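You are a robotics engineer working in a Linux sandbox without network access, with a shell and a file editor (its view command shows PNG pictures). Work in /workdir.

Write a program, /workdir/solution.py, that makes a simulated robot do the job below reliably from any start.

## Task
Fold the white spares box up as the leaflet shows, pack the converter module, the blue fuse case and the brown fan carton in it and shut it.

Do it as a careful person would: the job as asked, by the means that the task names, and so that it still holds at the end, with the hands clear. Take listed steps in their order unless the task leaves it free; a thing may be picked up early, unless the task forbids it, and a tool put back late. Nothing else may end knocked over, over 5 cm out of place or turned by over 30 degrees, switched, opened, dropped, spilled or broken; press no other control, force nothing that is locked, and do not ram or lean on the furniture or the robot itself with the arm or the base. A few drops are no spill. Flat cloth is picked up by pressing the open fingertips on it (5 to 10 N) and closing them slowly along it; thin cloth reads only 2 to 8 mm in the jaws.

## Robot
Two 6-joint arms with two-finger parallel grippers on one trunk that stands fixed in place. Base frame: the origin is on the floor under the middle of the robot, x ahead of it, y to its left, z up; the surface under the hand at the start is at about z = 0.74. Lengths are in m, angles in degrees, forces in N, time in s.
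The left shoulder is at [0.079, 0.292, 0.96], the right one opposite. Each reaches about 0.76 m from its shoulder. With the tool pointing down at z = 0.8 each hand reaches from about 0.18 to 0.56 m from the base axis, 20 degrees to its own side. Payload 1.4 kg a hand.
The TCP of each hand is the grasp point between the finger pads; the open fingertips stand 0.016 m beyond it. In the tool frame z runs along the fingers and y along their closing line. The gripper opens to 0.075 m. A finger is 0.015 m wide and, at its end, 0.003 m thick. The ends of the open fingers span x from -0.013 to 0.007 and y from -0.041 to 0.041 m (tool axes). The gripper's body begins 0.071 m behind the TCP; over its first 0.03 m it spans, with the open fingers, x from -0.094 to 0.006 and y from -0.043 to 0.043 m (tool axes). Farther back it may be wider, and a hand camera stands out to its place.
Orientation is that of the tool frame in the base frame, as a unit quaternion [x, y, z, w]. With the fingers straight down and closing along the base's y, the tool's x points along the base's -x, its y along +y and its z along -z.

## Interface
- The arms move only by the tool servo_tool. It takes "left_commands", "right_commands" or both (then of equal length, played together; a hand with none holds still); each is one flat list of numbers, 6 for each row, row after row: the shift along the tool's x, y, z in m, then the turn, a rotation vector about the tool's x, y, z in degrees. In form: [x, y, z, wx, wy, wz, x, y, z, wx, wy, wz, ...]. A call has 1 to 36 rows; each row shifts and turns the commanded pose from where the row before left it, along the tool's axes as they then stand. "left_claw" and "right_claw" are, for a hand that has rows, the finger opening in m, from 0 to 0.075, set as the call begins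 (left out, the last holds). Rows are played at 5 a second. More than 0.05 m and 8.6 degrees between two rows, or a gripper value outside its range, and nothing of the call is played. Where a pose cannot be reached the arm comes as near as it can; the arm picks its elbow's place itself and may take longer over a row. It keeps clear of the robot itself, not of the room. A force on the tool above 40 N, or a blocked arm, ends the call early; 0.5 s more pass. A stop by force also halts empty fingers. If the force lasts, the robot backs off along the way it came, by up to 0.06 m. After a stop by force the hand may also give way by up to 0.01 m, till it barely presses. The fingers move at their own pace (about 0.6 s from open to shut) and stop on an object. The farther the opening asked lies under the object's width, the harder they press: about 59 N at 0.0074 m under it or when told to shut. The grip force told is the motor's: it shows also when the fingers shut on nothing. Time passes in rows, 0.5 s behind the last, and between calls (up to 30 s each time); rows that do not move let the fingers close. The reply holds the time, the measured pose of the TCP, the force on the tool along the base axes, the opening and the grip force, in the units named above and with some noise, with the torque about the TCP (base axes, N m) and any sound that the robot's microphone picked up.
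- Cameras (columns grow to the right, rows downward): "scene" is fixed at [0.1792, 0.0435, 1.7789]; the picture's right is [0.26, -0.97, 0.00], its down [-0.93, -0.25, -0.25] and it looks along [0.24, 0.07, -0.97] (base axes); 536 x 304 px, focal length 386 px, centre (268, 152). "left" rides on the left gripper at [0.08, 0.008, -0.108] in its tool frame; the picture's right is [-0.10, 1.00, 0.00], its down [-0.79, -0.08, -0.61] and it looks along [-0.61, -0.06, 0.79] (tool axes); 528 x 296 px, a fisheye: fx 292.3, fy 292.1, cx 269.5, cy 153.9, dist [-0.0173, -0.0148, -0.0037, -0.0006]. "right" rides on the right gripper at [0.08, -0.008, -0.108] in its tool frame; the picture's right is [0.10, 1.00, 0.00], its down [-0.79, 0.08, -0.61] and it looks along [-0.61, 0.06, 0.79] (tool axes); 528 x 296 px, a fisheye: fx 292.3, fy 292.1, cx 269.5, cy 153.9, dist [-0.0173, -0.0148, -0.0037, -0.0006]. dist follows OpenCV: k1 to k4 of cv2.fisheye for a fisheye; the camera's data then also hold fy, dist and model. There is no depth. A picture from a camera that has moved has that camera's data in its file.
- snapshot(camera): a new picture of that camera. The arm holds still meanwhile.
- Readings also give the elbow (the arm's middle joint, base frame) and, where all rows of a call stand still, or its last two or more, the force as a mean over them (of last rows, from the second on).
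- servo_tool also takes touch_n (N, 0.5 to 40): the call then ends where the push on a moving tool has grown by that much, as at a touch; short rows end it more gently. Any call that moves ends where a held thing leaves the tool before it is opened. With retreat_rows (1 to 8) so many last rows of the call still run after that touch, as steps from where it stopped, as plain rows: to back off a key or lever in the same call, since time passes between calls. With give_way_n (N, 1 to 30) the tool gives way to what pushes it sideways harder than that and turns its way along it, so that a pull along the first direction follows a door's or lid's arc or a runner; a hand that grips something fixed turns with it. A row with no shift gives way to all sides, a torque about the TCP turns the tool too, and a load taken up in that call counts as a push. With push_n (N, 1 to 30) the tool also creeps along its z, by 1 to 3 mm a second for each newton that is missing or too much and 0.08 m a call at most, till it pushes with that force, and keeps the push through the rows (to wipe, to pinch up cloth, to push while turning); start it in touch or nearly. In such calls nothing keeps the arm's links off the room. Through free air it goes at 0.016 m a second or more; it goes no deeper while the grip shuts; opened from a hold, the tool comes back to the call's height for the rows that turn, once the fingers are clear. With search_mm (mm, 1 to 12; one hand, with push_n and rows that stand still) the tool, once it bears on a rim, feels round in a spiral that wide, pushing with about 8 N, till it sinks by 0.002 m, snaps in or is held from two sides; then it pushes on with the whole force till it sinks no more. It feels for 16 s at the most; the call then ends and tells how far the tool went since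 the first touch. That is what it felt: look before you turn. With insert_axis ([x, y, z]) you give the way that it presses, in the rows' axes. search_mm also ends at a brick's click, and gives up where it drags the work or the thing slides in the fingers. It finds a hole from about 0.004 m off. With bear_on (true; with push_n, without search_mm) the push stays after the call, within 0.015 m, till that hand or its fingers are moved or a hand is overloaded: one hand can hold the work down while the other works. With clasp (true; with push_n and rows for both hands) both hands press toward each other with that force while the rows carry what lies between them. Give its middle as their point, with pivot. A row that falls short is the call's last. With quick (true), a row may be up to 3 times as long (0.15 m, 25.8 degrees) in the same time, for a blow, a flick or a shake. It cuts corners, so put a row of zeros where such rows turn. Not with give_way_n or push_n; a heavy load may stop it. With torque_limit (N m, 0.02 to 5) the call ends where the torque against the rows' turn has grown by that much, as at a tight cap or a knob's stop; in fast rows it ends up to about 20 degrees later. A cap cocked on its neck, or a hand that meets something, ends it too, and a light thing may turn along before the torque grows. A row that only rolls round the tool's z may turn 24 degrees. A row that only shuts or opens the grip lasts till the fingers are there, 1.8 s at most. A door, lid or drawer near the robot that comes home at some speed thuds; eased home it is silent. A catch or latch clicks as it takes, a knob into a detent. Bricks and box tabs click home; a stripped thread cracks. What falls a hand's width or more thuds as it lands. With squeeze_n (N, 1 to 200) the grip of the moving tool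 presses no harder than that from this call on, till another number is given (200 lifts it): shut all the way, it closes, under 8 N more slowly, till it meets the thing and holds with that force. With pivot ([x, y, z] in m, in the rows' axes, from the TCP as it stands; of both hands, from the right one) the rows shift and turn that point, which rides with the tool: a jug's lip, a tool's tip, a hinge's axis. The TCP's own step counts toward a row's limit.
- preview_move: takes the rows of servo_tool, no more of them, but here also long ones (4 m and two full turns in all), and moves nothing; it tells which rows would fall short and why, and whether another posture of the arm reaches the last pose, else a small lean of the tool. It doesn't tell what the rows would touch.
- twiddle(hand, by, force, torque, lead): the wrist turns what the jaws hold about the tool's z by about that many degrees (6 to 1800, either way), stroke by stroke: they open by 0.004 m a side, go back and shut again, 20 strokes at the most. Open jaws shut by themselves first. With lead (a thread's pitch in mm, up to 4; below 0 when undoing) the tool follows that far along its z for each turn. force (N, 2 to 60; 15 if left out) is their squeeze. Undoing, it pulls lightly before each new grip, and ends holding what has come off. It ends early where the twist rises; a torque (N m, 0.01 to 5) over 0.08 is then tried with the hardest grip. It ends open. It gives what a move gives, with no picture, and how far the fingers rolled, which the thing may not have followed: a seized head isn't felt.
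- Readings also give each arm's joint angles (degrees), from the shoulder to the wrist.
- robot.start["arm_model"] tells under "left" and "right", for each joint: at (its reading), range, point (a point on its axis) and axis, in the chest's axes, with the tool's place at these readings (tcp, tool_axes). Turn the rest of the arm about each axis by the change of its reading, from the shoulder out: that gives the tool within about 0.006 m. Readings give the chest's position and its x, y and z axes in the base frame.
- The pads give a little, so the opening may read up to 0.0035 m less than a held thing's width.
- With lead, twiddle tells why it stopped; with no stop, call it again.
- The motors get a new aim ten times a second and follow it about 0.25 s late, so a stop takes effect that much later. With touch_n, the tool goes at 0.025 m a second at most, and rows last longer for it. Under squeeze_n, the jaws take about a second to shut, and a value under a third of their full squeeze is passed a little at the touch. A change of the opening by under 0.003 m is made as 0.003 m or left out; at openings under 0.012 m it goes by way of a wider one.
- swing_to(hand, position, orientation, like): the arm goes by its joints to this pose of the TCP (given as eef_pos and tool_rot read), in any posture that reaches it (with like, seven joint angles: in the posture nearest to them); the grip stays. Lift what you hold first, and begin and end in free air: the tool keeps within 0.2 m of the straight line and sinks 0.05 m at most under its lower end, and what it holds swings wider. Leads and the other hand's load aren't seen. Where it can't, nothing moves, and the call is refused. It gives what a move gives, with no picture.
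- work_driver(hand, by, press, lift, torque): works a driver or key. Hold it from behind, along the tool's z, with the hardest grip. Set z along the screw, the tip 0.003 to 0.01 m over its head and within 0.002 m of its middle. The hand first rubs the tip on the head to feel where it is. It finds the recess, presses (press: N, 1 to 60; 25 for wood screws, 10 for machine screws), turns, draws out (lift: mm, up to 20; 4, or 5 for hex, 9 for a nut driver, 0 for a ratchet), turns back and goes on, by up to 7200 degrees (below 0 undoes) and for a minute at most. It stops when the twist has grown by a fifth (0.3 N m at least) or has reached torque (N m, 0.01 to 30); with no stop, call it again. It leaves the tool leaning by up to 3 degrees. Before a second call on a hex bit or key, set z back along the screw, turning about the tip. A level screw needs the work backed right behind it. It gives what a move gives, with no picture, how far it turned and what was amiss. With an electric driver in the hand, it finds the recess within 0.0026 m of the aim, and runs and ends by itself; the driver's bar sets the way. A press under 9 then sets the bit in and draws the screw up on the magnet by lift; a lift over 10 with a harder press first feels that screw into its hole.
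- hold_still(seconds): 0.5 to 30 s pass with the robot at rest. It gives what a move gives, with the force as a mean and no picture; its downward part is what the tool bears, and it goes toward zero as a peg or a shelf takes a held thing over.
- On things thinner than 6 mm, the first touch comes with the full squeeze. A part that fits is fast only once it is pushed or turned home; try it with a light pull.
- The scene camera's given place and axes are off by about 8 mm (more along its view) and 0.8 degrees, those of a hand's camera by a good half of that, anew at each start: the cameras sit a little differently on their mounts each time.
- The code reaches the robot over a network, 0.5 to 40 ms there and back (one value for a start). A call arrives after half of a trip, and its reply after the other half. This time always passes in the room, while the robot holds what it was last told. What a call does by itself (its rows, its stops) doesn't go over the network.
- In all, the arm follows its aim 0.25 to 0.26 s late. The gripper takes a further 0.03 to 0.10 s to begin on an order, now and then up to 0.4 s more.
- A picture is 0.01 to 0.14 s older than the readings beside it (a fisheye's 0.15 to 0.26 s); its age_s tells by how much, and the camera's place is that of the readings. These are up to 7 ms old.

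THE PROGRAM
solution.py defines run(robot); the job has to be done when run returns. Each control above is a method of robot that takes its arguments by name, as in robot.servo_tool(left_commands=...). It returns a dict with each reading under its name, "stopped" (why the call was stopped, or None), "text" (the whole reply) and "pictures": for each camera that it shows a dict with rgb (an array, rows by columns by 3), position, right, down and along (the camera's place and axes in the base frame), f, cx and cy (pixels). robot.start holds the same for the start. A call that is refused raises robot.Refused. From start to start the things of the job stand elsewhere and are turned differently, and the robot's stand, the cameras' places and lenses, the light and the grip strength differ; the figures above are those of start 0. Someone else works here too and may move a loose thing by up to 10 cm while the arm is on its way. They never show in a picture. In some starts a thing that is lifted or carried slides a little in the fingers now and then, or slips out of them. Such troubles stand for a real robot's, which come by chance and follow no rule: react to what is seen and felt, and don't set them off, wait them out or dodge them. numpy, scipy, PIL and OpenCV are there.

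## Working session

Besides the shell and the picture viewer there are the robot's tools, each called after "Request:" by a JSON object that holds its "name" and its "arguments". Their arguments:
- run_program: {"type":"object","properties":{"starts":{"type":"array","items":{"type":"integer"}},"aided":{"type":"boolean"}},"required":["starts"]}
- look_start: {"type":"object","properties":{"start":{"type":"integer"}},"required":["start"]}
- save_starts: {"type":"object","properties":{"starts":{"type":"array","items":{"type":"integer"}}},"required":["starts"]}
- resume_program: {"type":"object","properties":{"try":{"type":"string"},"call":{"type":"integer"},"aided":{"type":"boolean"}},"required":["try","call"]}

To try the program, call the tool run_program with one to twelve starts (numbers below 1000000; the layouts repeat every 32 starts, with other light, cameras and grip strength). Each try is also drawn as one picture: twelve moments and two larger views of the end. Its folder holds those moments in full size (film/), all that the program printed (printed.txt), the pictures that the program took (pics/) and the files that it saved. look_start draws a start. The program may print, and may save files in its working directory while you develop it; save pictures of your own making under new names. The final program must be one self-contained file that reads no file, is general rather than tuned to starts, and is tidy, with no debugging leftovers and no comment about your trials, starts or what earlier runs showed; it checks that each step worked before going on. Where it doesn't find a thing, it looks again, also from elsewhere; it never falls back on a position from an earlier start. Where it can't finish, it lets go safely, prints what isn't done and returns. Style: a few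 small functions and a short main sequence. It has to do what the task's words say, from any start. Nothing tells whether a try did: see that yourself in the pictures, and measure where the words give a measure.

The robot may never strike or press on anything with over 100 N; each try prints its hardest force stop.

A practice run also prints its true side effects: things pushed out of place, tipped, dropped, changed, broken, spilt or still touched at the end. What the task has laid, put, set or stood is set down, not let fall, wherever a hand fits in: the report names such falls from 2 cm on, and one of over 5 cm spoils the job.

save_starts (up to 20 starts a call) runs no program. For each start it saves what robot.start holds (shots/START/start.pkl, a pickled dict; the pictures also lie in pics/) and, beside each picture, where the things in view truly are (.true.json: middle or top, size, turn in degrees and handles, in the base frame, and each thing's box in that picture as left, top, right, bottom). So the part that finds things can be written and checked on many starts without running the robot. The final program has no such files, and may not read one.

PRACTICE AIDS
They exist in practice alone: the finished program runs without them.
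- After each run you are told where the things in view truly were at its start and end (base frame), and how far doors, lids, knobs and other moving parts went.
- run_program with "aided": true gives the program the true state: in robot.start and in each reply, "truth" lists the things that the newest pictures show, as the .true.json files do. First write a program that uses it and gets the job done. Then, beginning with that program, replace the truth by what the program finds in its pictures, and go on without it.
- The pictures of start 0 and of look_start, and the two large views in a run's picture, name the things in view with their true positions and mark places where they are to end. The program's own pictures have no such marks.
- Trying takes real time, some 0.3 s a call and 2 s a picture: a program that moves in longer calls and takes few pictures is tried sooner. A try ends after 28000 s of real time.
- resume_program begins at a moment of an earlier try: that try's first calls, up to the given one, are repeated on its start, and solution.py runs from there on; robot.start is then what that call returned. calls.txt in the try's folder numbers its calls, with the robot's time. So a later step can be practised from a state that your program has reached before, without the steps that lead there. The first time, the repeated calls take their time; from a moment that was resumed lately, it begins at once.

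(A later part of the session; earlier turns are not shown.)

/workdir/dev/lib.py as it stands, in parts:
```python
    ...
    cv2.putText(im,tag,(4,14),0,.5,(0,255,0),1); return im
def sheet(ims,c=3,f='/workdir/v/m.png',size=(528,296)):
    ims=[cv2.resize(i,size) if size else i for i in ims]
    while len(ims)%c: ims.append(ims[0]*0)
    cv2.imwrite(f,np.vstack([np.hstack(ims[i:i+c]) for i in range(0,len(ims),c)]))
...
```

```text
truly, at the end (base frame, m): white spares box middle [0.414, 0.031, 0.741], turned -4.0 degrees; converter module middle [0.383, 0.067, 0.752], turned -4.0 degrees; white spares box inside top [0.414, 0.033, 0.743], turned -4.0 degrees; blue fuse case middle [0.379, 0.007, 0.752], turned 177.0 degrees; brown fan carton middle [0.462, 0.017, 0.752], turned 176.0 degrees; white spares box left back ear middle [0.347, 0.114, 0.768], turned to 89.5 degrees (shut 90.0, open 0.0); white spares box back wall middle [0.419, 0.114, 0.768], turned to 87.6 degrees (shut 90.0, open 0.0)
truly, parts that move: white spares box front wall turns from 90 (shut) to 0 (open) degrees: -0 at the start, -2.5 to 91.4 on the way, 89.5 at the end; white spares box left front ear turns from 90 (shut) to 0 (open) degrees: -0 at the start, -7 to 140 on the way, 89.6 at the end; white spares box wall top turns from 90 (shut) to 0 (open) degrees: -0 at the start, -0.1 to 97.5 on the way, 90.4 at the end; white spares box left side turns from 90 (shut) to 0 (open) degrees: 0 at the start, 0 to 138 on the way, 89.5 at the end; white spares box inner wall turns from 90 (shut) to 0 (open) degrees: -0 at the start, -0.1 to 99.3 on the way, 88.8 at the end; white spares box right front ear turns from 90 (shut) to 0 (open) degrees: -0 at the start, -5.9 to 138.2 on the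 way, 89.6 at the end; white spares box back wall turns from 90 (shut) to 0 (open) degrees: -0 at the start, -1.3 to 90.5 on the way, 87.6 at the end; white spares box left back ear turns from 90 (shut) to 0 (open) degrees: 0 at the start, -7 to 142.2 on the way, 89.5 at the end
The box is folded, packed and shut.

start 68: the program ran to its end; ended at 2535 s after 1223 calls; force stops 4, the hardest at 40 N; side effects: none; picture: runs/116_start68/film.png
truly, at the start (base frame, m): white spares box middle [0.435, 0.233, 0.741], turned 3.0 degrees; converter module middle [0.533, -0.067, 0.749], turned -45.0 degrees; white spares box inside top [0.435, 0.235, 0.743], turned 3.0 degrees; blue fuse case middle [0.565, -0.201, 0.749], turned 130.0 degrees; brown fan carton middle [0.324, -0.141, 0.749], turned 116.0 degrees; white spares box left side middle [0.307, 0.227, 0.741], turned to 0.0 degrees (shut 90.0, open 0.0); white spares box left front ear middle [0.312, 0.12, 0.741], turned to -0.0 degrees (shut 90.0, open 0.0); white spares box left back ear middle [0.302, 0.335, 0.741], turned to 0.0 degrees (shut 90.0, open 0.0); white spares box front wall middle [0.44, 0.125, 0.741], turned to -0.0 degrees (shut 90.0, open 0.0); white spares box wall top middle [0.442, 0.095, 0.741], turned to -0.0 degrees (shut 90.0, open 0.0); white spares box inner wall middle [0.443, 0.066, 0.741], turned to -0.0 degrees (shut 90.0, open 0.0); white spares box back wall middle [0.43, 0.342, 0.741], turned to -0.0 degrees (shut 90.0, open 0.0); white spares box left lid wing middle [0.307, 0.442, 0.741], turned to 0.0 degrees (shut 90.0, open 0.0); white spares box right side middle [0.563, 0.24, 0.741], turned to 0.0 degrees (shut 90.0, open 0.0); white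 spares box right front ear middle [0.568, 0.132, 0.741], turned to -0.0 degrees (shut 90.0, open 0.0); white spares box lid middle [0.425, 0.445, 0.741], turned to 0.0 degrees (shut 90.0, open 0.0)
truly, at the end (base frame, m): white spares box middle [0.428, 0.013, 0.741], turned -4.0 degrees; converter module middle [0.396, 0.048, 0.752], turned -4.0 degrees; white spares box inside top [0.428, 0.015, 0.743], turned -4.0 degrees; blue fuse case middle [0.393, -0.012, 0.752], turned 175.0 degrees; brown fan carton middle [0.477, -0.001, 0.752], turned -3.0 degrees; white spares box left back ear middle [0.362, 0.097, 0.768], turned to 89.5 degrees (shut 90.0, open 0.0)
truly, parts that move: white spares box left side turns from 90 (shut) to 0 (open) degrees: 0 at the start, 0 to 136.6 on the way, 89.6 at the end; white spares box left front ear turns from 90 (shut) to 0 (open) degrees: -0 at the start, -4.1 to 140.3 on the way, 89.6 at the end; white spares box left back ear turns from 90 (shut) to 0 (open) degrees: 0 at the start, -4.1 to 141.3 on the way, 89.5 at the end; white spares box front wall turns from 90 (shut) to 0 (open) degrees: -0 at the start, -2.5 to 91.4 on the way, 89.5 at the end; white spares box wall top turns from 90 (shut) to 0 (open) degrees: -0 at the start, -0.1 to 94.6 on the way, 84.8 at the end; white spares box inner wall turns from 90 (shut) to 0 (open) degrees: -0 at the start, -0 to 109 on the way, 94.4 at the end; white spares box back wall turns from 90 (shut) to 0 (open) degrees: -0 at the start, -1.1 to 90.5 on the way, 87.5 at the end; white spares box left lid wing turns from 90 (shut) to 0 (open) degrees: 0 at the start, 0 to 157.6 on the way, 93.7 at the end
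The box is folded, packed and shut.

start 69: the program ran to its end; ended at 2300 s after 1171 calls; force stops 2, the hardest at 40 N; side effects: none; picture: runs/116_start69/film.png
truly, at the start (base frame, m): white spares box middle [0.439, 0.263, 0.741], turned 0.0 degrees; converter module middle [0.616, -0.034, 0.749], turned -111.0 degrees; white spares box inside top [0.439, 0.265, 0.743], turned 0.0 degrees; blue fuse case middle [0.356, -0.069, 0.749], turned 36.0 degrees; brown fan carton middle [0.473, -0.016, 0.749], turned 55.0 degrees; white spares box left side middle [0.311, 0.264, 0.741], turned to 0.0 degrees (shut 90.0, open 0.0); white spares box left back ear middle [0.312, 0.371, 0.741], turned to 0.0 degrees (shut 90.0, open 0.0); white spares box back wall middle [0.44, 0.371, 0.741], turned to -0.0 degrees (shut 90.0, open 0.0); white spares box left front ear middle [0.31, 0.156, 0.741], turned to -0.0 degrees (shut 90.0, open 0.0); white spares box front wall middle [0.438, 0.155, 0.741], turned to -0.0 degrees (shut 90.0, open 0.0); white spares box wall top middle [0.438, 0.125, 0.741], turned to -0.0 degrees (shut 90.0, open 0.0); white spares box inner wall middle [0.438, 0.096, 0.741], turned to -0.0 degrees (shut 90.0, open 0.0); white spares box right side middle [0.567, 0.262, 0.741], turned to 0.0 degrees (shut 90.0, open 0.0); white spares box left lid wing middle [0.323, 0.478, 0.741], turned to 0.0 degrees (shut 90.0, open 0.0); white spares box lid middle [0.44, 0.474, 0.741], turned to 0.0 degrees (shut 90.0, open 0.0); white spares box right back ear middle [0.568, 0.37, 0.741], turned to 0.0 degrees (shut 90.0, open 0.0)
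truly, at the end (base frame, m): white spares box middle [0.413, 0.021, 0.741], turned -4.0 degrees; converter module middle [0.384, 0.058, 0.752], turned 177.0 degrees; white spares box inside top [0.414, 0.023, 0.743], turned -4.0 degrees; blue fuse case middle [0.374, -0.002, 0.752], turned -4.0 degrees; brown fan carton middle [0.462, 0.009, 0.752], turned 88.0 degrees; white spares box left back ear middle [0.346, 0.104, 0.768], turned to 89.5 degrees (shut 90.0, open 0.0)
truly, parts that move: white spares box left side turns from 90 (shut) to 0 (open) degrees: 0 at the start, 0 to 137.9 on the way, 89.6 at the end; white spares box left back ear turns from 90 (shut) to 0 (open) degrees: 0 at the start, -6.7 to 141.6 on the way, 89.5 at the end; white spares box back wall turns from 90 (shut) to 0 (open) degrees: -0 at the start, -1.2 to 90.5 on the way, 87.5 at the end; white spares box left front ear turns from 90 (shut) to 0 (open) degrees: -0 at the start, -6.7 to 140.1 on the way, 89.6 at the end; white spares box front wall turns from 90 (shut) to 0 (open) degrees: -0 at the start, -1.2 to 91.5 on the way, 89.6 at the end; white spares box wall top turns from 90 (shut) to 0 (open) degrees: -0 at the start, -0.1 to 84.8 on the way, 78.2 at the end; white spares box inner wall turns from 90 (shut) to 0 (open) degrees: -0 at the start, -0.1 to 110.1 on the way, 100.9 at the end; white spares box right side turns from 90 (shut) to 0 (open) degrees: 0 at the start, 0 to 136.9 on the way, 89.6 at the end
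The box is folded, packed and shut.

start 70: the program ran to its end; ended at 2969 s after 1487 calls; force stops 5, the hardest at 40 N; side effects: none; picture: runs/116_start70/film.png
truly, at the start (base frame, m): white spares box middle [0.381, 0.34, 0.741], turned -29.0 degrees; converter module middle [0.519, -0.032, 0.749], turned -93.0 degrees; white spares box inside top [0.382, 0.342, 0.743], turned -29.0 degrees; blue fuse case middle [0.361, -0.171, 0.749], turned -147.0 degrees; brown fan carton middle [0.375, -0.019, 0.749], turned -35.0 degrees; white spares box front wall middle [0.329, 0.245, 0.741], turned to -0.0 degrees (shut 90.0, open 0.0); white spares box wall top middle [0.315, 0.219, 0.741], turned to -0.0 degrees (shut 90.0, open 0.0); white spares box inner wall middle [0.301, 0.193, 0.741], turned to -0.0 degrees (shut 90.0, open 0.0); white spares box left front ear middle [0.217, 0.307, 0.741], turned to -0.0 degrees (shut 90.0, open 0.0); white spares box right front ear middle [0.442, 0.185, 0.741], turned to -0.0 degrees (shut 90.0, open 0.0); white spares box left side middle [0.269, 0.402, 0.741], turned to 0.0 degrees (shut 90.0, open 0.0); white spares box right side middle [0.494, 0.279, 0.741], turned to 0.0 degrees (shut 90.0, open 0.0); white spares box back wall middle [0.433, 0.436, 0.741], turned to -0.0 degrees (shut 90.0, open 0.0); white spares box left back ear middle [0.32, 0.496, 0.741], turned to 0.0 degrees (shut 90.0, open 0.0); white spares box right back ear middle [0.545, 0.374, 0.741], turned to 0.0 degrees (shut 90.0, open 0.0); leaflet middle [0.684, 0.256, 0.873], turned -101.0 degrees
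truly, at the end (base frame, m): white spares box middle [0.42, 0.051, 0.741], turned -5.0 degrees; white spares box inside top [0.42, 0.052, 0.743], turned -5.0 degrees; white spares box left back ear middle [0.354, 0.135, 0.768], turned to 89.5 degrees (shut 90.0, open 0.0); white spares box back wall middle [0.427, 0.133, 0.768], turned to 87.5 degrees (shut 90.0, open 0.0); pink relay holder middle [0.48, -0.73, 0.746], turned -90.0 degrees
truly, parts that move: white spares box front wall turns from 90 (shut) to 0 (open) degrees: -0 at the start, -1.3 to 91.7 on the way, 89.5 at the end; white spares box wall top turns from 90 (shut) to 0 (open) degrees: -0 at the start, -0.2 to 93.9 on the way, 82.9 at the end; white spares box inner wall turns from 90 (shut) to 0 (open) degrees: -0 at the start, -0.2 to 109.6 on the way, 96.3 at the end; white spares box left front ear turns from 90 (shut) to 0 (open) degrees: -0 at the start, -3.6 to 140.8 on the way, 89.6 at the end; white spares box right front ear turns from 90 (shut) to 0 (open) degrees: -0 at the start, -4.6 to 140.7 on the way, 89.6 at the end; white spares box left side turns from 90 (shut) to 0 (open) degrees: 0 at the start, 0 to 136.3 on the way, 89.6 at the end; white spares box right side turns from 90 (shut) to 0 (open) degrees: 0 at the start, 0 to 136.9 on the way, 89.6 at the end; white spares box back wall turns from 90 (shut) to 0 (open) degrees: -0 at the start, -1.4 to 90.5 on the way, 87.5 at the end
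The box is folded, packed and shut.

start 71: the program ran to its end; ended at 2317 s after 1175 calls; force stops 2, the hardest at 40 N; side effects: none; picture: runs/116_start71/film.png
truly, at the start (base frame, m): white spares box middle [0.515, 0.206, 0.741], turned 31.0 degrees; converter module middle [0.41, -0.032, 0.749], turned -176.0 degrees; white spares box inside top [0.514, 0.207, 0.743], turned 31.0 degrees; blue fuse case middle [0.692, -0.027, 0.749], turned 38.0 degrees; brown fan carton middle [0.51, -0.074, 0.749], turned -35.0 degrees; white spares box left back ear middle [0.35, 0.233, 0.741], turned to 0.0 degrees (shut 90.0, open 0.0); white spares box left side middle [0.404, 0.14, 0.741], turned to 0.0 degrees (shut 90.0, open 0.0); white spares box back wall middle [0.459, 0.299, 0.741], turned to -0.0 degrees (shut 90.0, open 0.0); white spares box left lid wing middle [0.304, 0.33, 0.741], turned to 0.0 degrees (shut 90.0, open 0.0); white spares box lid middle [0.407, 0.387, 0.741], turned to -0.0 degrees (shut 90.0, open 0.0); white spares box left front ear middle [0.46, 0.048, 0.741], turned to -0.0 degrees (shut 90.0, open 0.0); white spares box front wall middle [0.57, 0.113, 0.741], turned to -0.0 degrees (shut 90.0, open 0.0); white spares box right back ear middle [0.57, 0.364, 0.741], turned to 0.0 degrees (shut 90.0, open 0.0); white spares box wall top middle [0.585, 0.087, 0.741], turned to -0.0 degrees (shut 90.0, open 0.0); white spares box lid flap middle [0.356, 0.472, 0.741], turned to 0.0 degrees (shut 90.0, open 0.0); white spares box right side middle [0.625, 0.271, 0.741], turned to 0.0 degrees (shut 90.0, open 0.0)
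truly, at the end (base frame, m): white spares box middle [0.426, 0.027, 0.741], turned 1.0 degrees; converter module middle [0.39, 0.059, 0.752], turned -179.0 degrees; white spares box inside top [0.426, 0.029, 0.743], turned 1.0 degrees; blue fuse case middle [0.392, -0.002, 0.752], turned 1.0 degrees; brown fan carton middle [0.477, 0.016, 0.752], turned 1.0 degrees; white spares box left back ear middle [0.352, 0.104, 0.768], turned to 89.5 degrees (shut 90.0, open 0.0)
truly, parts that move: white spares box left back ear turns from 90 (shut) to 0 (open) degrees: 0 at the start, -5.4 to 141.4 on the way, 89.5 at the end; white spares box left side turns from 90 (shut) to 0 (open) degrees: 0 at the start, 0 to 137.3 on the way, 89.5 at the end; white spares box back wall turns from 90 (shut) to 0 (open) degrees: -0 at the start, -1.1 to 90.5 on the way, 87.6 at the end; white spares box left lid wing turns from 90 (shut) to 0 (open) degrees: 0 at the start, 0 to 156.4 on the way, 93 at the end; white spares box lid turns from 90 (shut) to 0 (open) degrees: -0 at the start, -0.2 to 92 on the way, 91.8 at the end; white spares box left front ear turns from 90 (shut) to 0 (open) degrees: -0 at the start, -5.4 to 141.1 on the way, 89.6 at the end; white spares box front wall turns from 90 (shut) to 0 (open) degrees: -0 at the start, -1.2 to 91.5 on the way, 89.5 at the end; white spares box right back ear turns from 90 (shut) to 0 (open) degrees: 0 at the start, -5.3 to 141.6 on the way, 89.5 at the end
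The box is folded, packed and shut.

start 72: the program ran to its end; ended at 2598 s after 1271 calls; force stops 3, the hardest at 40 N; side effects: none; picture: runs/116_start72/film.png
truly, at the start (base frame, m): white spares box middle [0.437, 0.088, 0.741], turned 14.0 degrees; converter module middle [0.521, -0.351, 0.749], turned -158.0 degrees; white spares box inside top [0.436, 0.089, 0.743], turned 14.0 degrees; blue fuse case middle [0.661, -0.241, 0.749], turned 99.0 degrees; brown fan carton middle [0.525, -0.223, 0.749], turned -111.0 degrees; white spares box left side middle [0.313, 0.056, 0.741], turned to 0.0 degrees (shut 90.0, open 0.0); white spares box left front ear middle [0.34, -0.048, 0.741], turned to -0.0 degrees (shut 90.0, open 0.0); white spares box left back ear middle [0.286, 0.16, 0.741], turned to 0.0 degrees (shut 90.0, open 0.0); white spares box front wall middle [0.464, -0.017, 0.741], turned to -0.0 degrees (shut 90.0, open 0.0); white spares box wall top middle [0.471, -0.046, 0.741], turned to -0.0 degrees (shut 90.0, open 0.0); white spares box back wall middle [0.41, 0.192, 0.741], turned to -0.0 degrees (shut 90.0, open 0.0); white spares box inner wall middle [0.479, -0.075, 0.741], turned to -0.0 degrees (shut 90.0, open 0.0); white spares box left lid wing middle [0.269, 0.266, 0.741], turned to 0.0 degrees (shut 90.0, open 0.0); white spares box lid middle [0.384, 0.292, 0.741], turned to -0.0 degrees (shut 90.0, open 0.0); white spares box right side middle [0.561, 0.12, 0.741], turned to 0.0 degrees (shut 90.0, open 0.0); white spares box right front ear middle [0.587, 0.015, 0.741], turned to -0.0 degrees (shut 90.0, open 0.0)
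truly, at the end (base frame, m): white spares box middle [0.42, 0.034, 0.741], turned -3.0 degrees; converter module middle [0.387, 0.071, 0.752], turned 177.0 degrees; white spares box inside top [0.42, 0.036, 0.743], turned -3.0 degrees; blue fuse case middle [0.385, 0.009, 0.752], turned -3.0 degrees; brown fan carton middle [0.465, 0.023, 0.752], turned -92.0 degrees; white spares box left back ear middle [0.351, 0.116, 0.768], turned to 89.5 degrees (shut 90.0, open 0.0); white spares box back wall middle [0.424, 0.117, 0.768], turned to 87.6 degrees (shut 90.0, open 0.0)
truly, parts that move: white spares box left side turns from 90 (shut) to 0 (open) degrees: 0 at the start, 0 to 137.8 on the way, 89.5 at the end; white spares box left front ear turns from 90 (shut) to 0 (open) degrees: -0 at the start, -6.5 to 139.6 on the way, 89.6 at the end; white spares box left back ear turns from 90 (shut) to 0 (open) degrees: 0 at the start, -6.5 to 142.2 on the way, 89.5 at the end; white spares box front wall turns from 90 (shut) to 0 (open) degrees: -0 at the start, -1.8 to 91.8 on the way, 89.5 at the end; white spares box wall top turns from 90 (shut) to 0 (open) degrees: -0 at the start, -0.1 to 104.5 on the way, 89.7 at the end; white spares box back wall turns from 90 (shut) to 0 (open) degrees: -0 at the start, -1.4 to 90.5 on the way, 87.6 at the end; white spares box inner wall turns from 90 (shut) to 0 (open) degrees: -0 at the start, -0.1 to 109.4 on the way, 89.5 at the end; white spares box left lid wing turns from 90 (shut) to 0 (open) degrees: 0 at the start, 0 to 160.4 on the way, 95.5 at the end
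The box is folded, packed and shut.

start 73: the program ran to its end; ended at 2296 s after 1127 calls; force stops 1, the hardest at 40 N; side effects: none; picture: runs/116_start73/film.png
truly, at the start (base frame, m): white spares box middle [0.366, 0.229, 0.741], turned 13.0 degrees; converter module middle [0.618, -0.066, 0.749], turned 46.0 degrees; white spares box inside top [0.366, 0.23, 0.743], turned 13.0 degrees; blue fuse case middle [0.422, -0.051, 0.749], turned 16.0 degrees; brown fan carton middle [0.454, -0.134, 0.749], turned 173.0 degrees; white spares box front wall middle [0.39, 0.123, 0.741], turned to -0.0 degrees (shut 90.0, open 0.0); white spares box left side middle [0.241, 0.201, 0.741], turned to -0.0 degrees (shut 90.0, open 0.0); white spares box wall top middle [0.397, 0.094, 0.741], turned to -0.0 degrees (shut 90.0, open 0.0); white spares box left front ear middle [0.265, 0.096, 0.741], turned to -0.0 degrees (shut 90.0, open 0.0); white spares box inner wall middle [0.403, 0.065, 0.741], turned to -0.0 degrees (shut 90.0, open 0.0); white spares box back wall middle [0.343, 0.334, 0.741], turned to -0.0 degrees (shut 90.0, open 0.0); white spares box right side middle [0.491, 0.257, 0.741], turned to 0.0 degrees (shut 90.0, open 0.0); white spares box left back ear middle [0.218, 0.305, 0.741], turned to 0.0 degrees (shut 90.0, open 0.0); white spares box right front ear middle [0.515, 0.152, 0.741], turned to -0.0 degrees (shut 90.0, open 0.0); white spares box right back ear middle [0.468, 0.362, 0.741], turned to 0.0 degrees (shut 90.0, open 0.0); white spares box lid middle [0.32, 0.435, 0.741], turned to -0.0 degrees (shut 90.0, open 0.0)
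truly, at the end (base frame, m): white spares box middle [0.404, -0.009, 0.741], turned -4.0 degrees; converter module middle [0.373, 0.028, 0.752], turned -5.0 degrees; white spares box inside top [0.405, -0.008, 0.743], turned -4.0 degrees; blue fuse case middle [0.364, -0.035, 0.752], turned -4.0 degrees; brown fan carton middle [0.449, -0.022, 0.752], turned 177.0 degrees; white spares box wall top middle [0.4, -0.088, 0.795], turned to 81.0 degrees (shut 90.0, open 0.0); white spares box left front ear middle [0.327, -0.083, 0.768], turned to 89.6 degrees (shut 90.0, open 0.0); white spares box front wall middle [0.399, -0.091, 0.768], turned to 89.5 degrees (shut 90.0, open 0.0)
truly, parts that move: white spares box front wall turns from 90 (shut) to 0 (open) degrees: -0 at the start, -1.6 to 91.7 on the way, 89.5 at the end; white spares box left side turns from 90 (shut) to 0 (open) degrees: -0 at the start, -0 to 137 on the way, 89.6 at the end; white spares box wall top turns from 90 (shut) to 0 (open) degrees: -0 at the start, -0.1 to 89 on the way, 81 at the end; white spares box left front ear turns from 90 (shut) to 0 (open) degrees: -0 at the start, -4.9 to 141.1 on the way, 89.6 at the end; white spares box inner wall turns from 90 (shut) to 0 (open) degrees: -0 at the start, -0.1 to 109.8 on the way, 98.1 at the end; white spares box back wall turns from 90 (shut) to 0 (open) degrees: -0 at the start, -1.4 to 90.5 on the way, 87.6 at the end; white spares box right side turns from 90 (shut) to 0 (open) degrees: 0 at the start, 0 to 137.2 on the way, 89.6 at the end; white spares box left back ear turns from 90 (shut) to 0 (open) degrees: 0 at the start, -4.9 to 141.5 on the way, 89.5 at the end
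The box is folded, packed and shut.

start 74: the program ran to its end; ended at 2449 s after 1215 calls; force stops 0; side effects: none; picture: runs/116_start74/film.png
truly, at the start (base frame, m): white spares box middle [0.458, 0.269, 0.741], turned -3.0 degrees; converter module middle [0.35, -0.024, 0.749], turned 77.0 degrees; white spares box inside top [0.458, 0.271, 0.743], turned -3.0 degrees; blue fuse case middle [0.577, 0.02, 0.749], turned -158.0 degrees; brown fan carton middle [0.517, -0.099, 0.749], turned -151.0 degrees; white spares box left front ear middle [0.324, 0.169, 0.741], turned to -0.0 degrees (shut 90.0, open 0.0); white spares box left side middle [0.33, 0.276, 0.741], turned to 0.0 degrees (shut 90.0, open 0.0); white spares box front wall middle [0.452, 0.161, 0.741], turned to -0.0 degrees (shut 90.0, open 0.0); white spares box wall top middle [0.45, 0.131, 0.741], turned to -0.0 degrees (shut 90.0, open 0.0); white spares box inner wall middle [0.448, 0.102, 0.741], turned to -0.0 degrees (shut 90.0, open 0.0); white spares box left back ear middle [0.336, 0.384, 0.741], turned to 0.0 degrees (shut 90.0, open 0.0); white spares box back wall middle [0.464, 0.377, 0.741], turned to -0.0 degrees (shut 90.0, open 0.0); white spares box right front ear middle [0.579, 0.154, 0.741], turned to -0.0 degrees (shut 90.0, open 0.0); white spares box right side middle [0.586, 0.262, 0.741], turned to 0.0 degrees (shut 90.0, open 0.0); white spares box left lid wing middle [0.353, 0.49, 0.741], turned to 0.0 degrees (shut 90.0, open 0.0); white spares box lid middle [0.47, 0.48, 0.741], turned to 0.0 degrees (shut 90.0, open 0.0)
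truly, at the end (base frame, m): white spares box middle [0.427, 0.026, 0.741], turned -2.0 degrees; converter module middle [0.395, 0.061, 0.752], turned -2.0 degrees; white spares box inside top [0.427, 0.028, 0.743], turned -2.0 degrees; blue fuse case middle [0.388, 0.002, 0.752], turned 179.0 degrees; brown fan carton middle [0.478, 0.016, 0.752], turned 178.0 degrees; white spares box left back ear middle [0.357, 0.107, 0.768], turned to 89.5 degrees (shut 90.0, open 0.0); white spares box back wall middle [0.429, 0.109, 0.768], turned to 87.6 degrees (shut 90.0, open 0.0)
truly, parts that move: white spares box left front ear turns from 90 (shut) to 0 (open) degrees: -0 at the start, -4.8 to 140.4 on the way, 89.6 at the end; white spares box left side turns from 90 (shut) to 0 (open) degrees: 0 at the start, 0 to 137 on the way, 89.5 at the end; white spares box front wall turns from 90 (shut) to 0 (open) degrees: -0 at the start, -0.6 to 91.9 on the way, 89.5 at the end; white spares box wall top turns from 90 (shut) to 0 (open) degrees: -0 at the start, -0.1 to 108.1 on the way, 90.5 at the end; white spares box inner wall turns from 90 (shut) to 0 (open) degrees: -0 at the start, -0 to 109.1 on the way, 88.7 at the end; white spares box left back ear turns from 90 (shut) to 0 (open) degrees: 0 at the start, -4.8 to 141.7 on the way, 89.5 at the end; white spares box back wall turns from 90 (shut) to 0 (open) degrees: -0 at the start, -1.5 to 90.5 on the way, 87.6 at the end; white spares box right front ear turns from 90 (shut) to 0 (open) degrees: -0 at the start, -5 to 141.6 on the way, 89.6 at the end
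The box is folded, packed and shut.

start 75: the program ran to its end; ended at 2492 s after 1208 calls; force stops 2, the hardest at 40 N; side effects: none; picture: runs/116_start75/film.png
truly, at the start (base frame, m): white spares box middle [0.426, 0.112, 0.741], turned 12.0 degrees; converter module middle [0.384, -0.221, 0.749], turned -143.0 degrees; white spares box inside top [0.426, 0.114, 0.743], turned 12.0 degrees; blue fuse case middle [0.565, -0.152, 0.749], turned -83.0 degrees; brown fan carton middle [0.543, -0.279, 0.749], turned 8.0 degrees; white spares box left side middle [0.301, 0.085, 0.741], turned to 0.0 degrees (shut 90.0, open 0.0); white spares box left back ear middle [0.278, 0.19, 0.741], turned to 0.0 degrees (shut 90.0, open 0.0); white spares box left front ear middle [0.324, -0.02, 0.741], turned to -0.0 degrees (shut 90.0, open 0.0); white spares box inner wall middle [0.462, -0.051, 0.741], turned to -0.0 degrees (shut 90.0, open 0.0); white spares box wall top middle [0.456, -0.022, 0.741], turned to -0.0 degrees (shut 90.0, open 0.0); white spares box back wall middle [0.403, 0.218, 0.741], turned to -0.0 degrees (shut 90.0, open 0.0); white spares box front wall middle [0.449, 0.007, 0.741], turned to -0.0 degrees (shut 90.0, open 0.0); white spares box left lid wing middle [0.265, 0.297, 0.741], turned to 0.0 degrees (shut 90.0, open 0.0); white spares box lid middle [0.381, 0.319, 0.741], turned to 0.0 degrees (shut 90.0, open 0.0); white spares box right side middle [0.551, 0.14, 0.741], turned to 0.0 degrees (shut 90.0, open 0.0); white spares box right front ear middle [0.574, 0.035, 0.741], turned to -0.0 degrees (shut 90.0, open 0.0)
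truly, at the end (base frame, m): white spares box middle [0.427, 0.036, 0.741], turned -1.0 degrees; converter module middle [0.394, 0.071, 0.752], turned 179.0 degrees; white spares box inside top [0.428, 0.038, 0.743], turned -1.0 degrees; blue fuse case middle [0.39, 0.009, 0.752], turned 179.0 degrees; brown fan carton middle [0.474, 0.023, 0.752], turned -1.0 degrees; white spares box left back ear middle [0.357, 0.116, 0.768], turned to 89.5 degrees (shut 90.0, open 0.0); white spares box back wall middle [0.429, 0.119, 0.768], turned to 87.6 degrees (shut 90.0, open 0.0)
truly, parts that move: white spares box left side turns from 90 (shut) to 0 (open) degrees: 0 at the start, 0 to 136.9 on the way, 89.5 at the end; white spares box left back ear turns from 90 (shut) to 0 (open) degrees: 0 at the start, -4.6 to 140.8 on the way, 89.5 at the end; white spares box left front ear turns from 90 (shut) to 0 (open) degrees: -0 at the start, -4.6 to 140.3 on the way, 89.6 at the end; white spares box inner wall turns from 90 (shut) to 0 (open) degrees: -0 at the start, -0 to 109.4 on the way, 87.9 at the end; white spares box wall top turns from 90 (shut) to 0 (open) degrees: -0 at the start, -0.1 to 110.4 on the way, 91.3 at the end; white spares box back wall turns from 90 (shut) to 0 (open) degrees: -0 at the start, -1.3 to 90.5 on the way, 87.6 at the end; white spares box front wall turns from 90 (shut) to 0 (open) degrees: -0 at the start, -3 to 92.1 on the way, 89.5 at the end; white spares box left lid wing turns from 90 (shut) to 0 (open) degrees: 0 at the start, 0 to 154.2 on the way, 92.1 at the end
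The box is folded, packed and shut.
```

```bash
cd /workdir; ls runs/116_start70 runs/116_start70/film; head -5 runs/116_start69/calls.txt; for k in 64 65 66 67 68 69 70 71 72 73 74 75; do echo -n "$k: "; grep -ci "click" runs/116_start$k/calls.txt; done
```

```text
runs/116_start70:
calls.txt
film
film.png
pics
printed.txt
solution.py

runs/116_start70/film:
00_0s.png
01_53s.png
02_98s.png
03_203s.png
04_379s.png
05_626s.png
06_900s.png
07_1126s.png
08_1415s.png
09_1976s.png
10_2456s.png
11_2969s.png
1 3.0 s servo_tool
2 5.5 s servo_tool
3 5.5 s snapshot
4 9.7 s servo_tool
5 9.7 s snapshot
64: 0
65: 0
66: 0
67: 0
68: 0
69: 0
70: 0
71: 0
72: 0
73: 0
74: 0
75: 0
```

View /workdir/runs/116_start70/film.png

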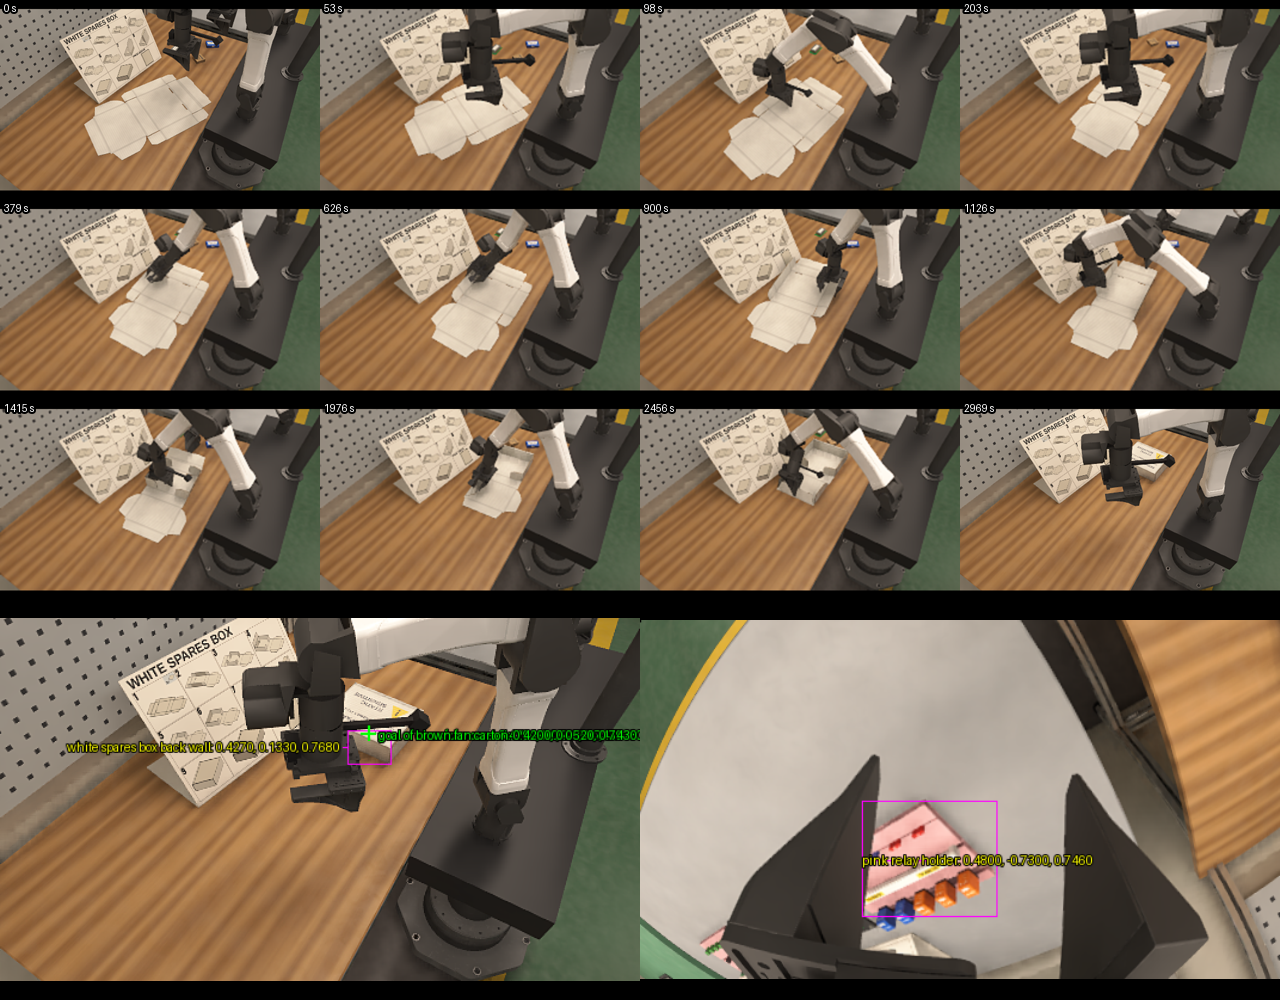

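```bash
cd /workdir; ls runs/116_start70/pics | sort -n | tail -24; cat dev/pp.py
```

```text
1449_right.json
1449_right.png
1483_right.json
1483_right.png
1485_right.json
1485_right.png
1487_right.json
1487_right.png
1489_right.json
1489_right.png
1491_left.json
1491_left.png
1494_left.json
1494_left.png
1496_left.json
1496_left.png
1498_left.json
1498_left.png
1501_right.json
1501_right.png
1532_right.json
1532_right.png
1556_right.json
1556_right.png
"""pp.py run first last [step]: sheet of a run's own pictures"""
exec(open('/workdir/dev/lib.py').read())
fs=sorted(glob.glob('/workdir/runs/%s*/pics/*.png'%sys.argv[1])); print(len(fs),os.path.basename(fs[-1]))
fs=fs[int(sys.argv[2]):(int(sys.argv[3]) or None):int((sys.argv[4:] or [1])[0])]; ims=[]
for f in fs[:12]:
    im=cv2.imread(f); cv2.putText(im,os.path.basename(f),(4,14),0,.5,(0,255,0),1); ims.append(im)
sheet(ims,3,size=(440,247))
```

```bash
cd /workdir; cat > dev/ends.py <<'EOF'
"""ends.py run starts...: for each try the last right-hand pictures (packed, shut)"""
import sys,glob,os,cv2,numpy as np
run=sys.argv[1]; rows=[]
for k in sys.argv[2:]:
    fs=sorted(glob.glob(f'/workdir/runs/{run}_start{k}/pics/*_right.png'),key=lambda f:int(os.path.basename(f).split('_')[0]))
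    row=[]
    for f in (fs[-4],fs[-3],fs[-1]):
        im=cv2.imread(f); cv2.putText(im,k+' '+os.path.basename(f),(4,14),0,.5,(0,255,0),1); row.append(im)
    rows.append(np.hstack(row))
cv2.imwrite('/workdir/v/m.png',np.vstack(rows))
EOF
python dev/ends.py 116 64 65 66 67 68 69
```

```text
(no output)
```

View /workdir/v/m.png

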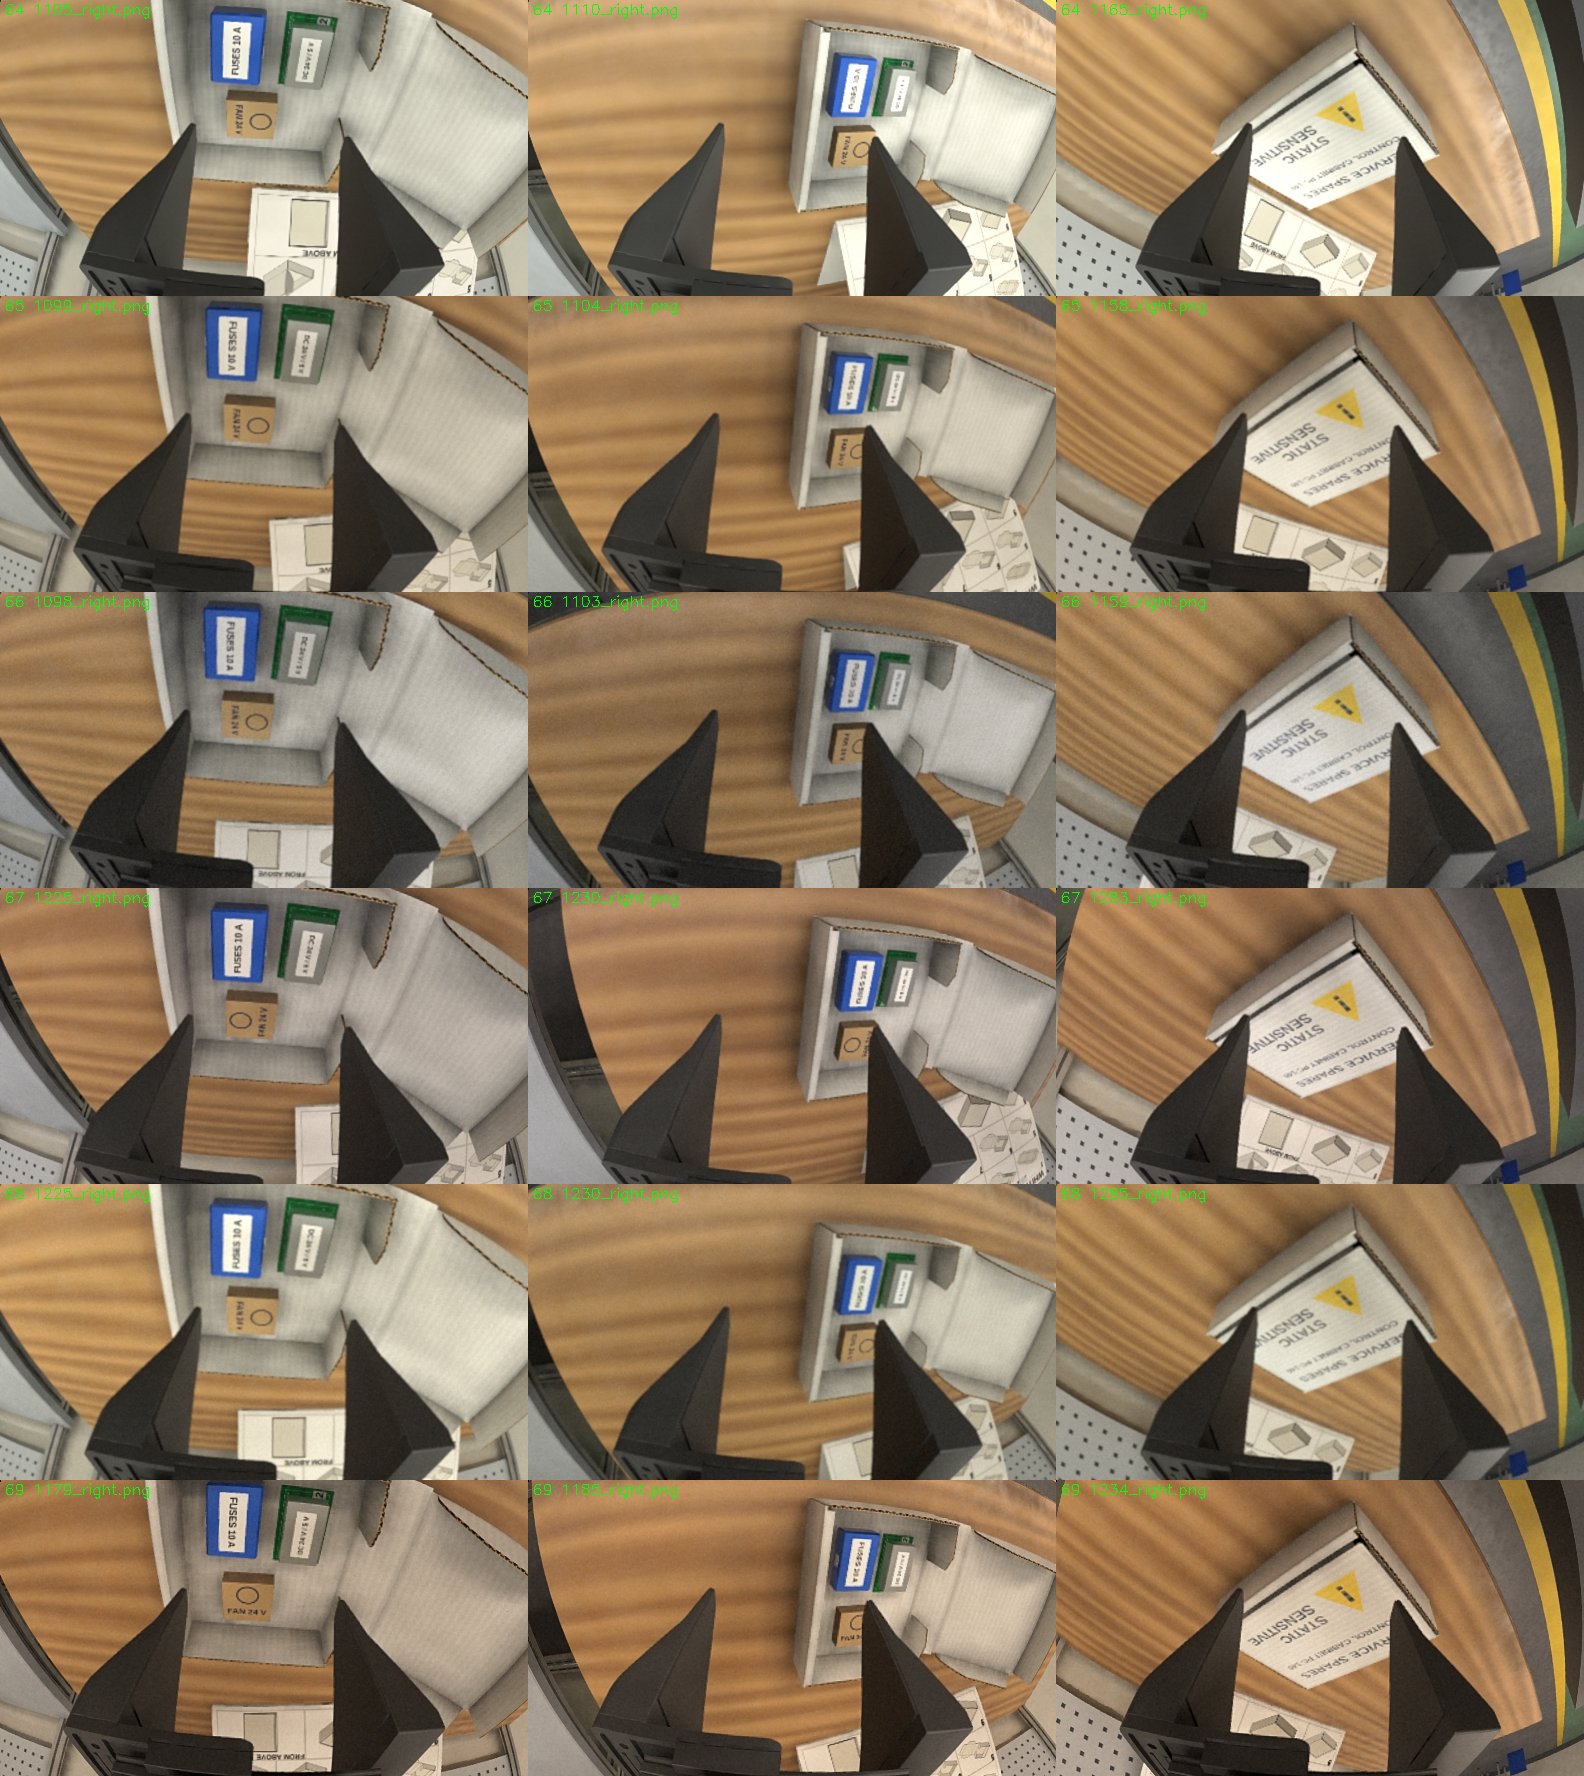

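```bash
cd /workdir; python dev/ends.py 116 70 71 72 73 74 75
```

```text
(no output)
```

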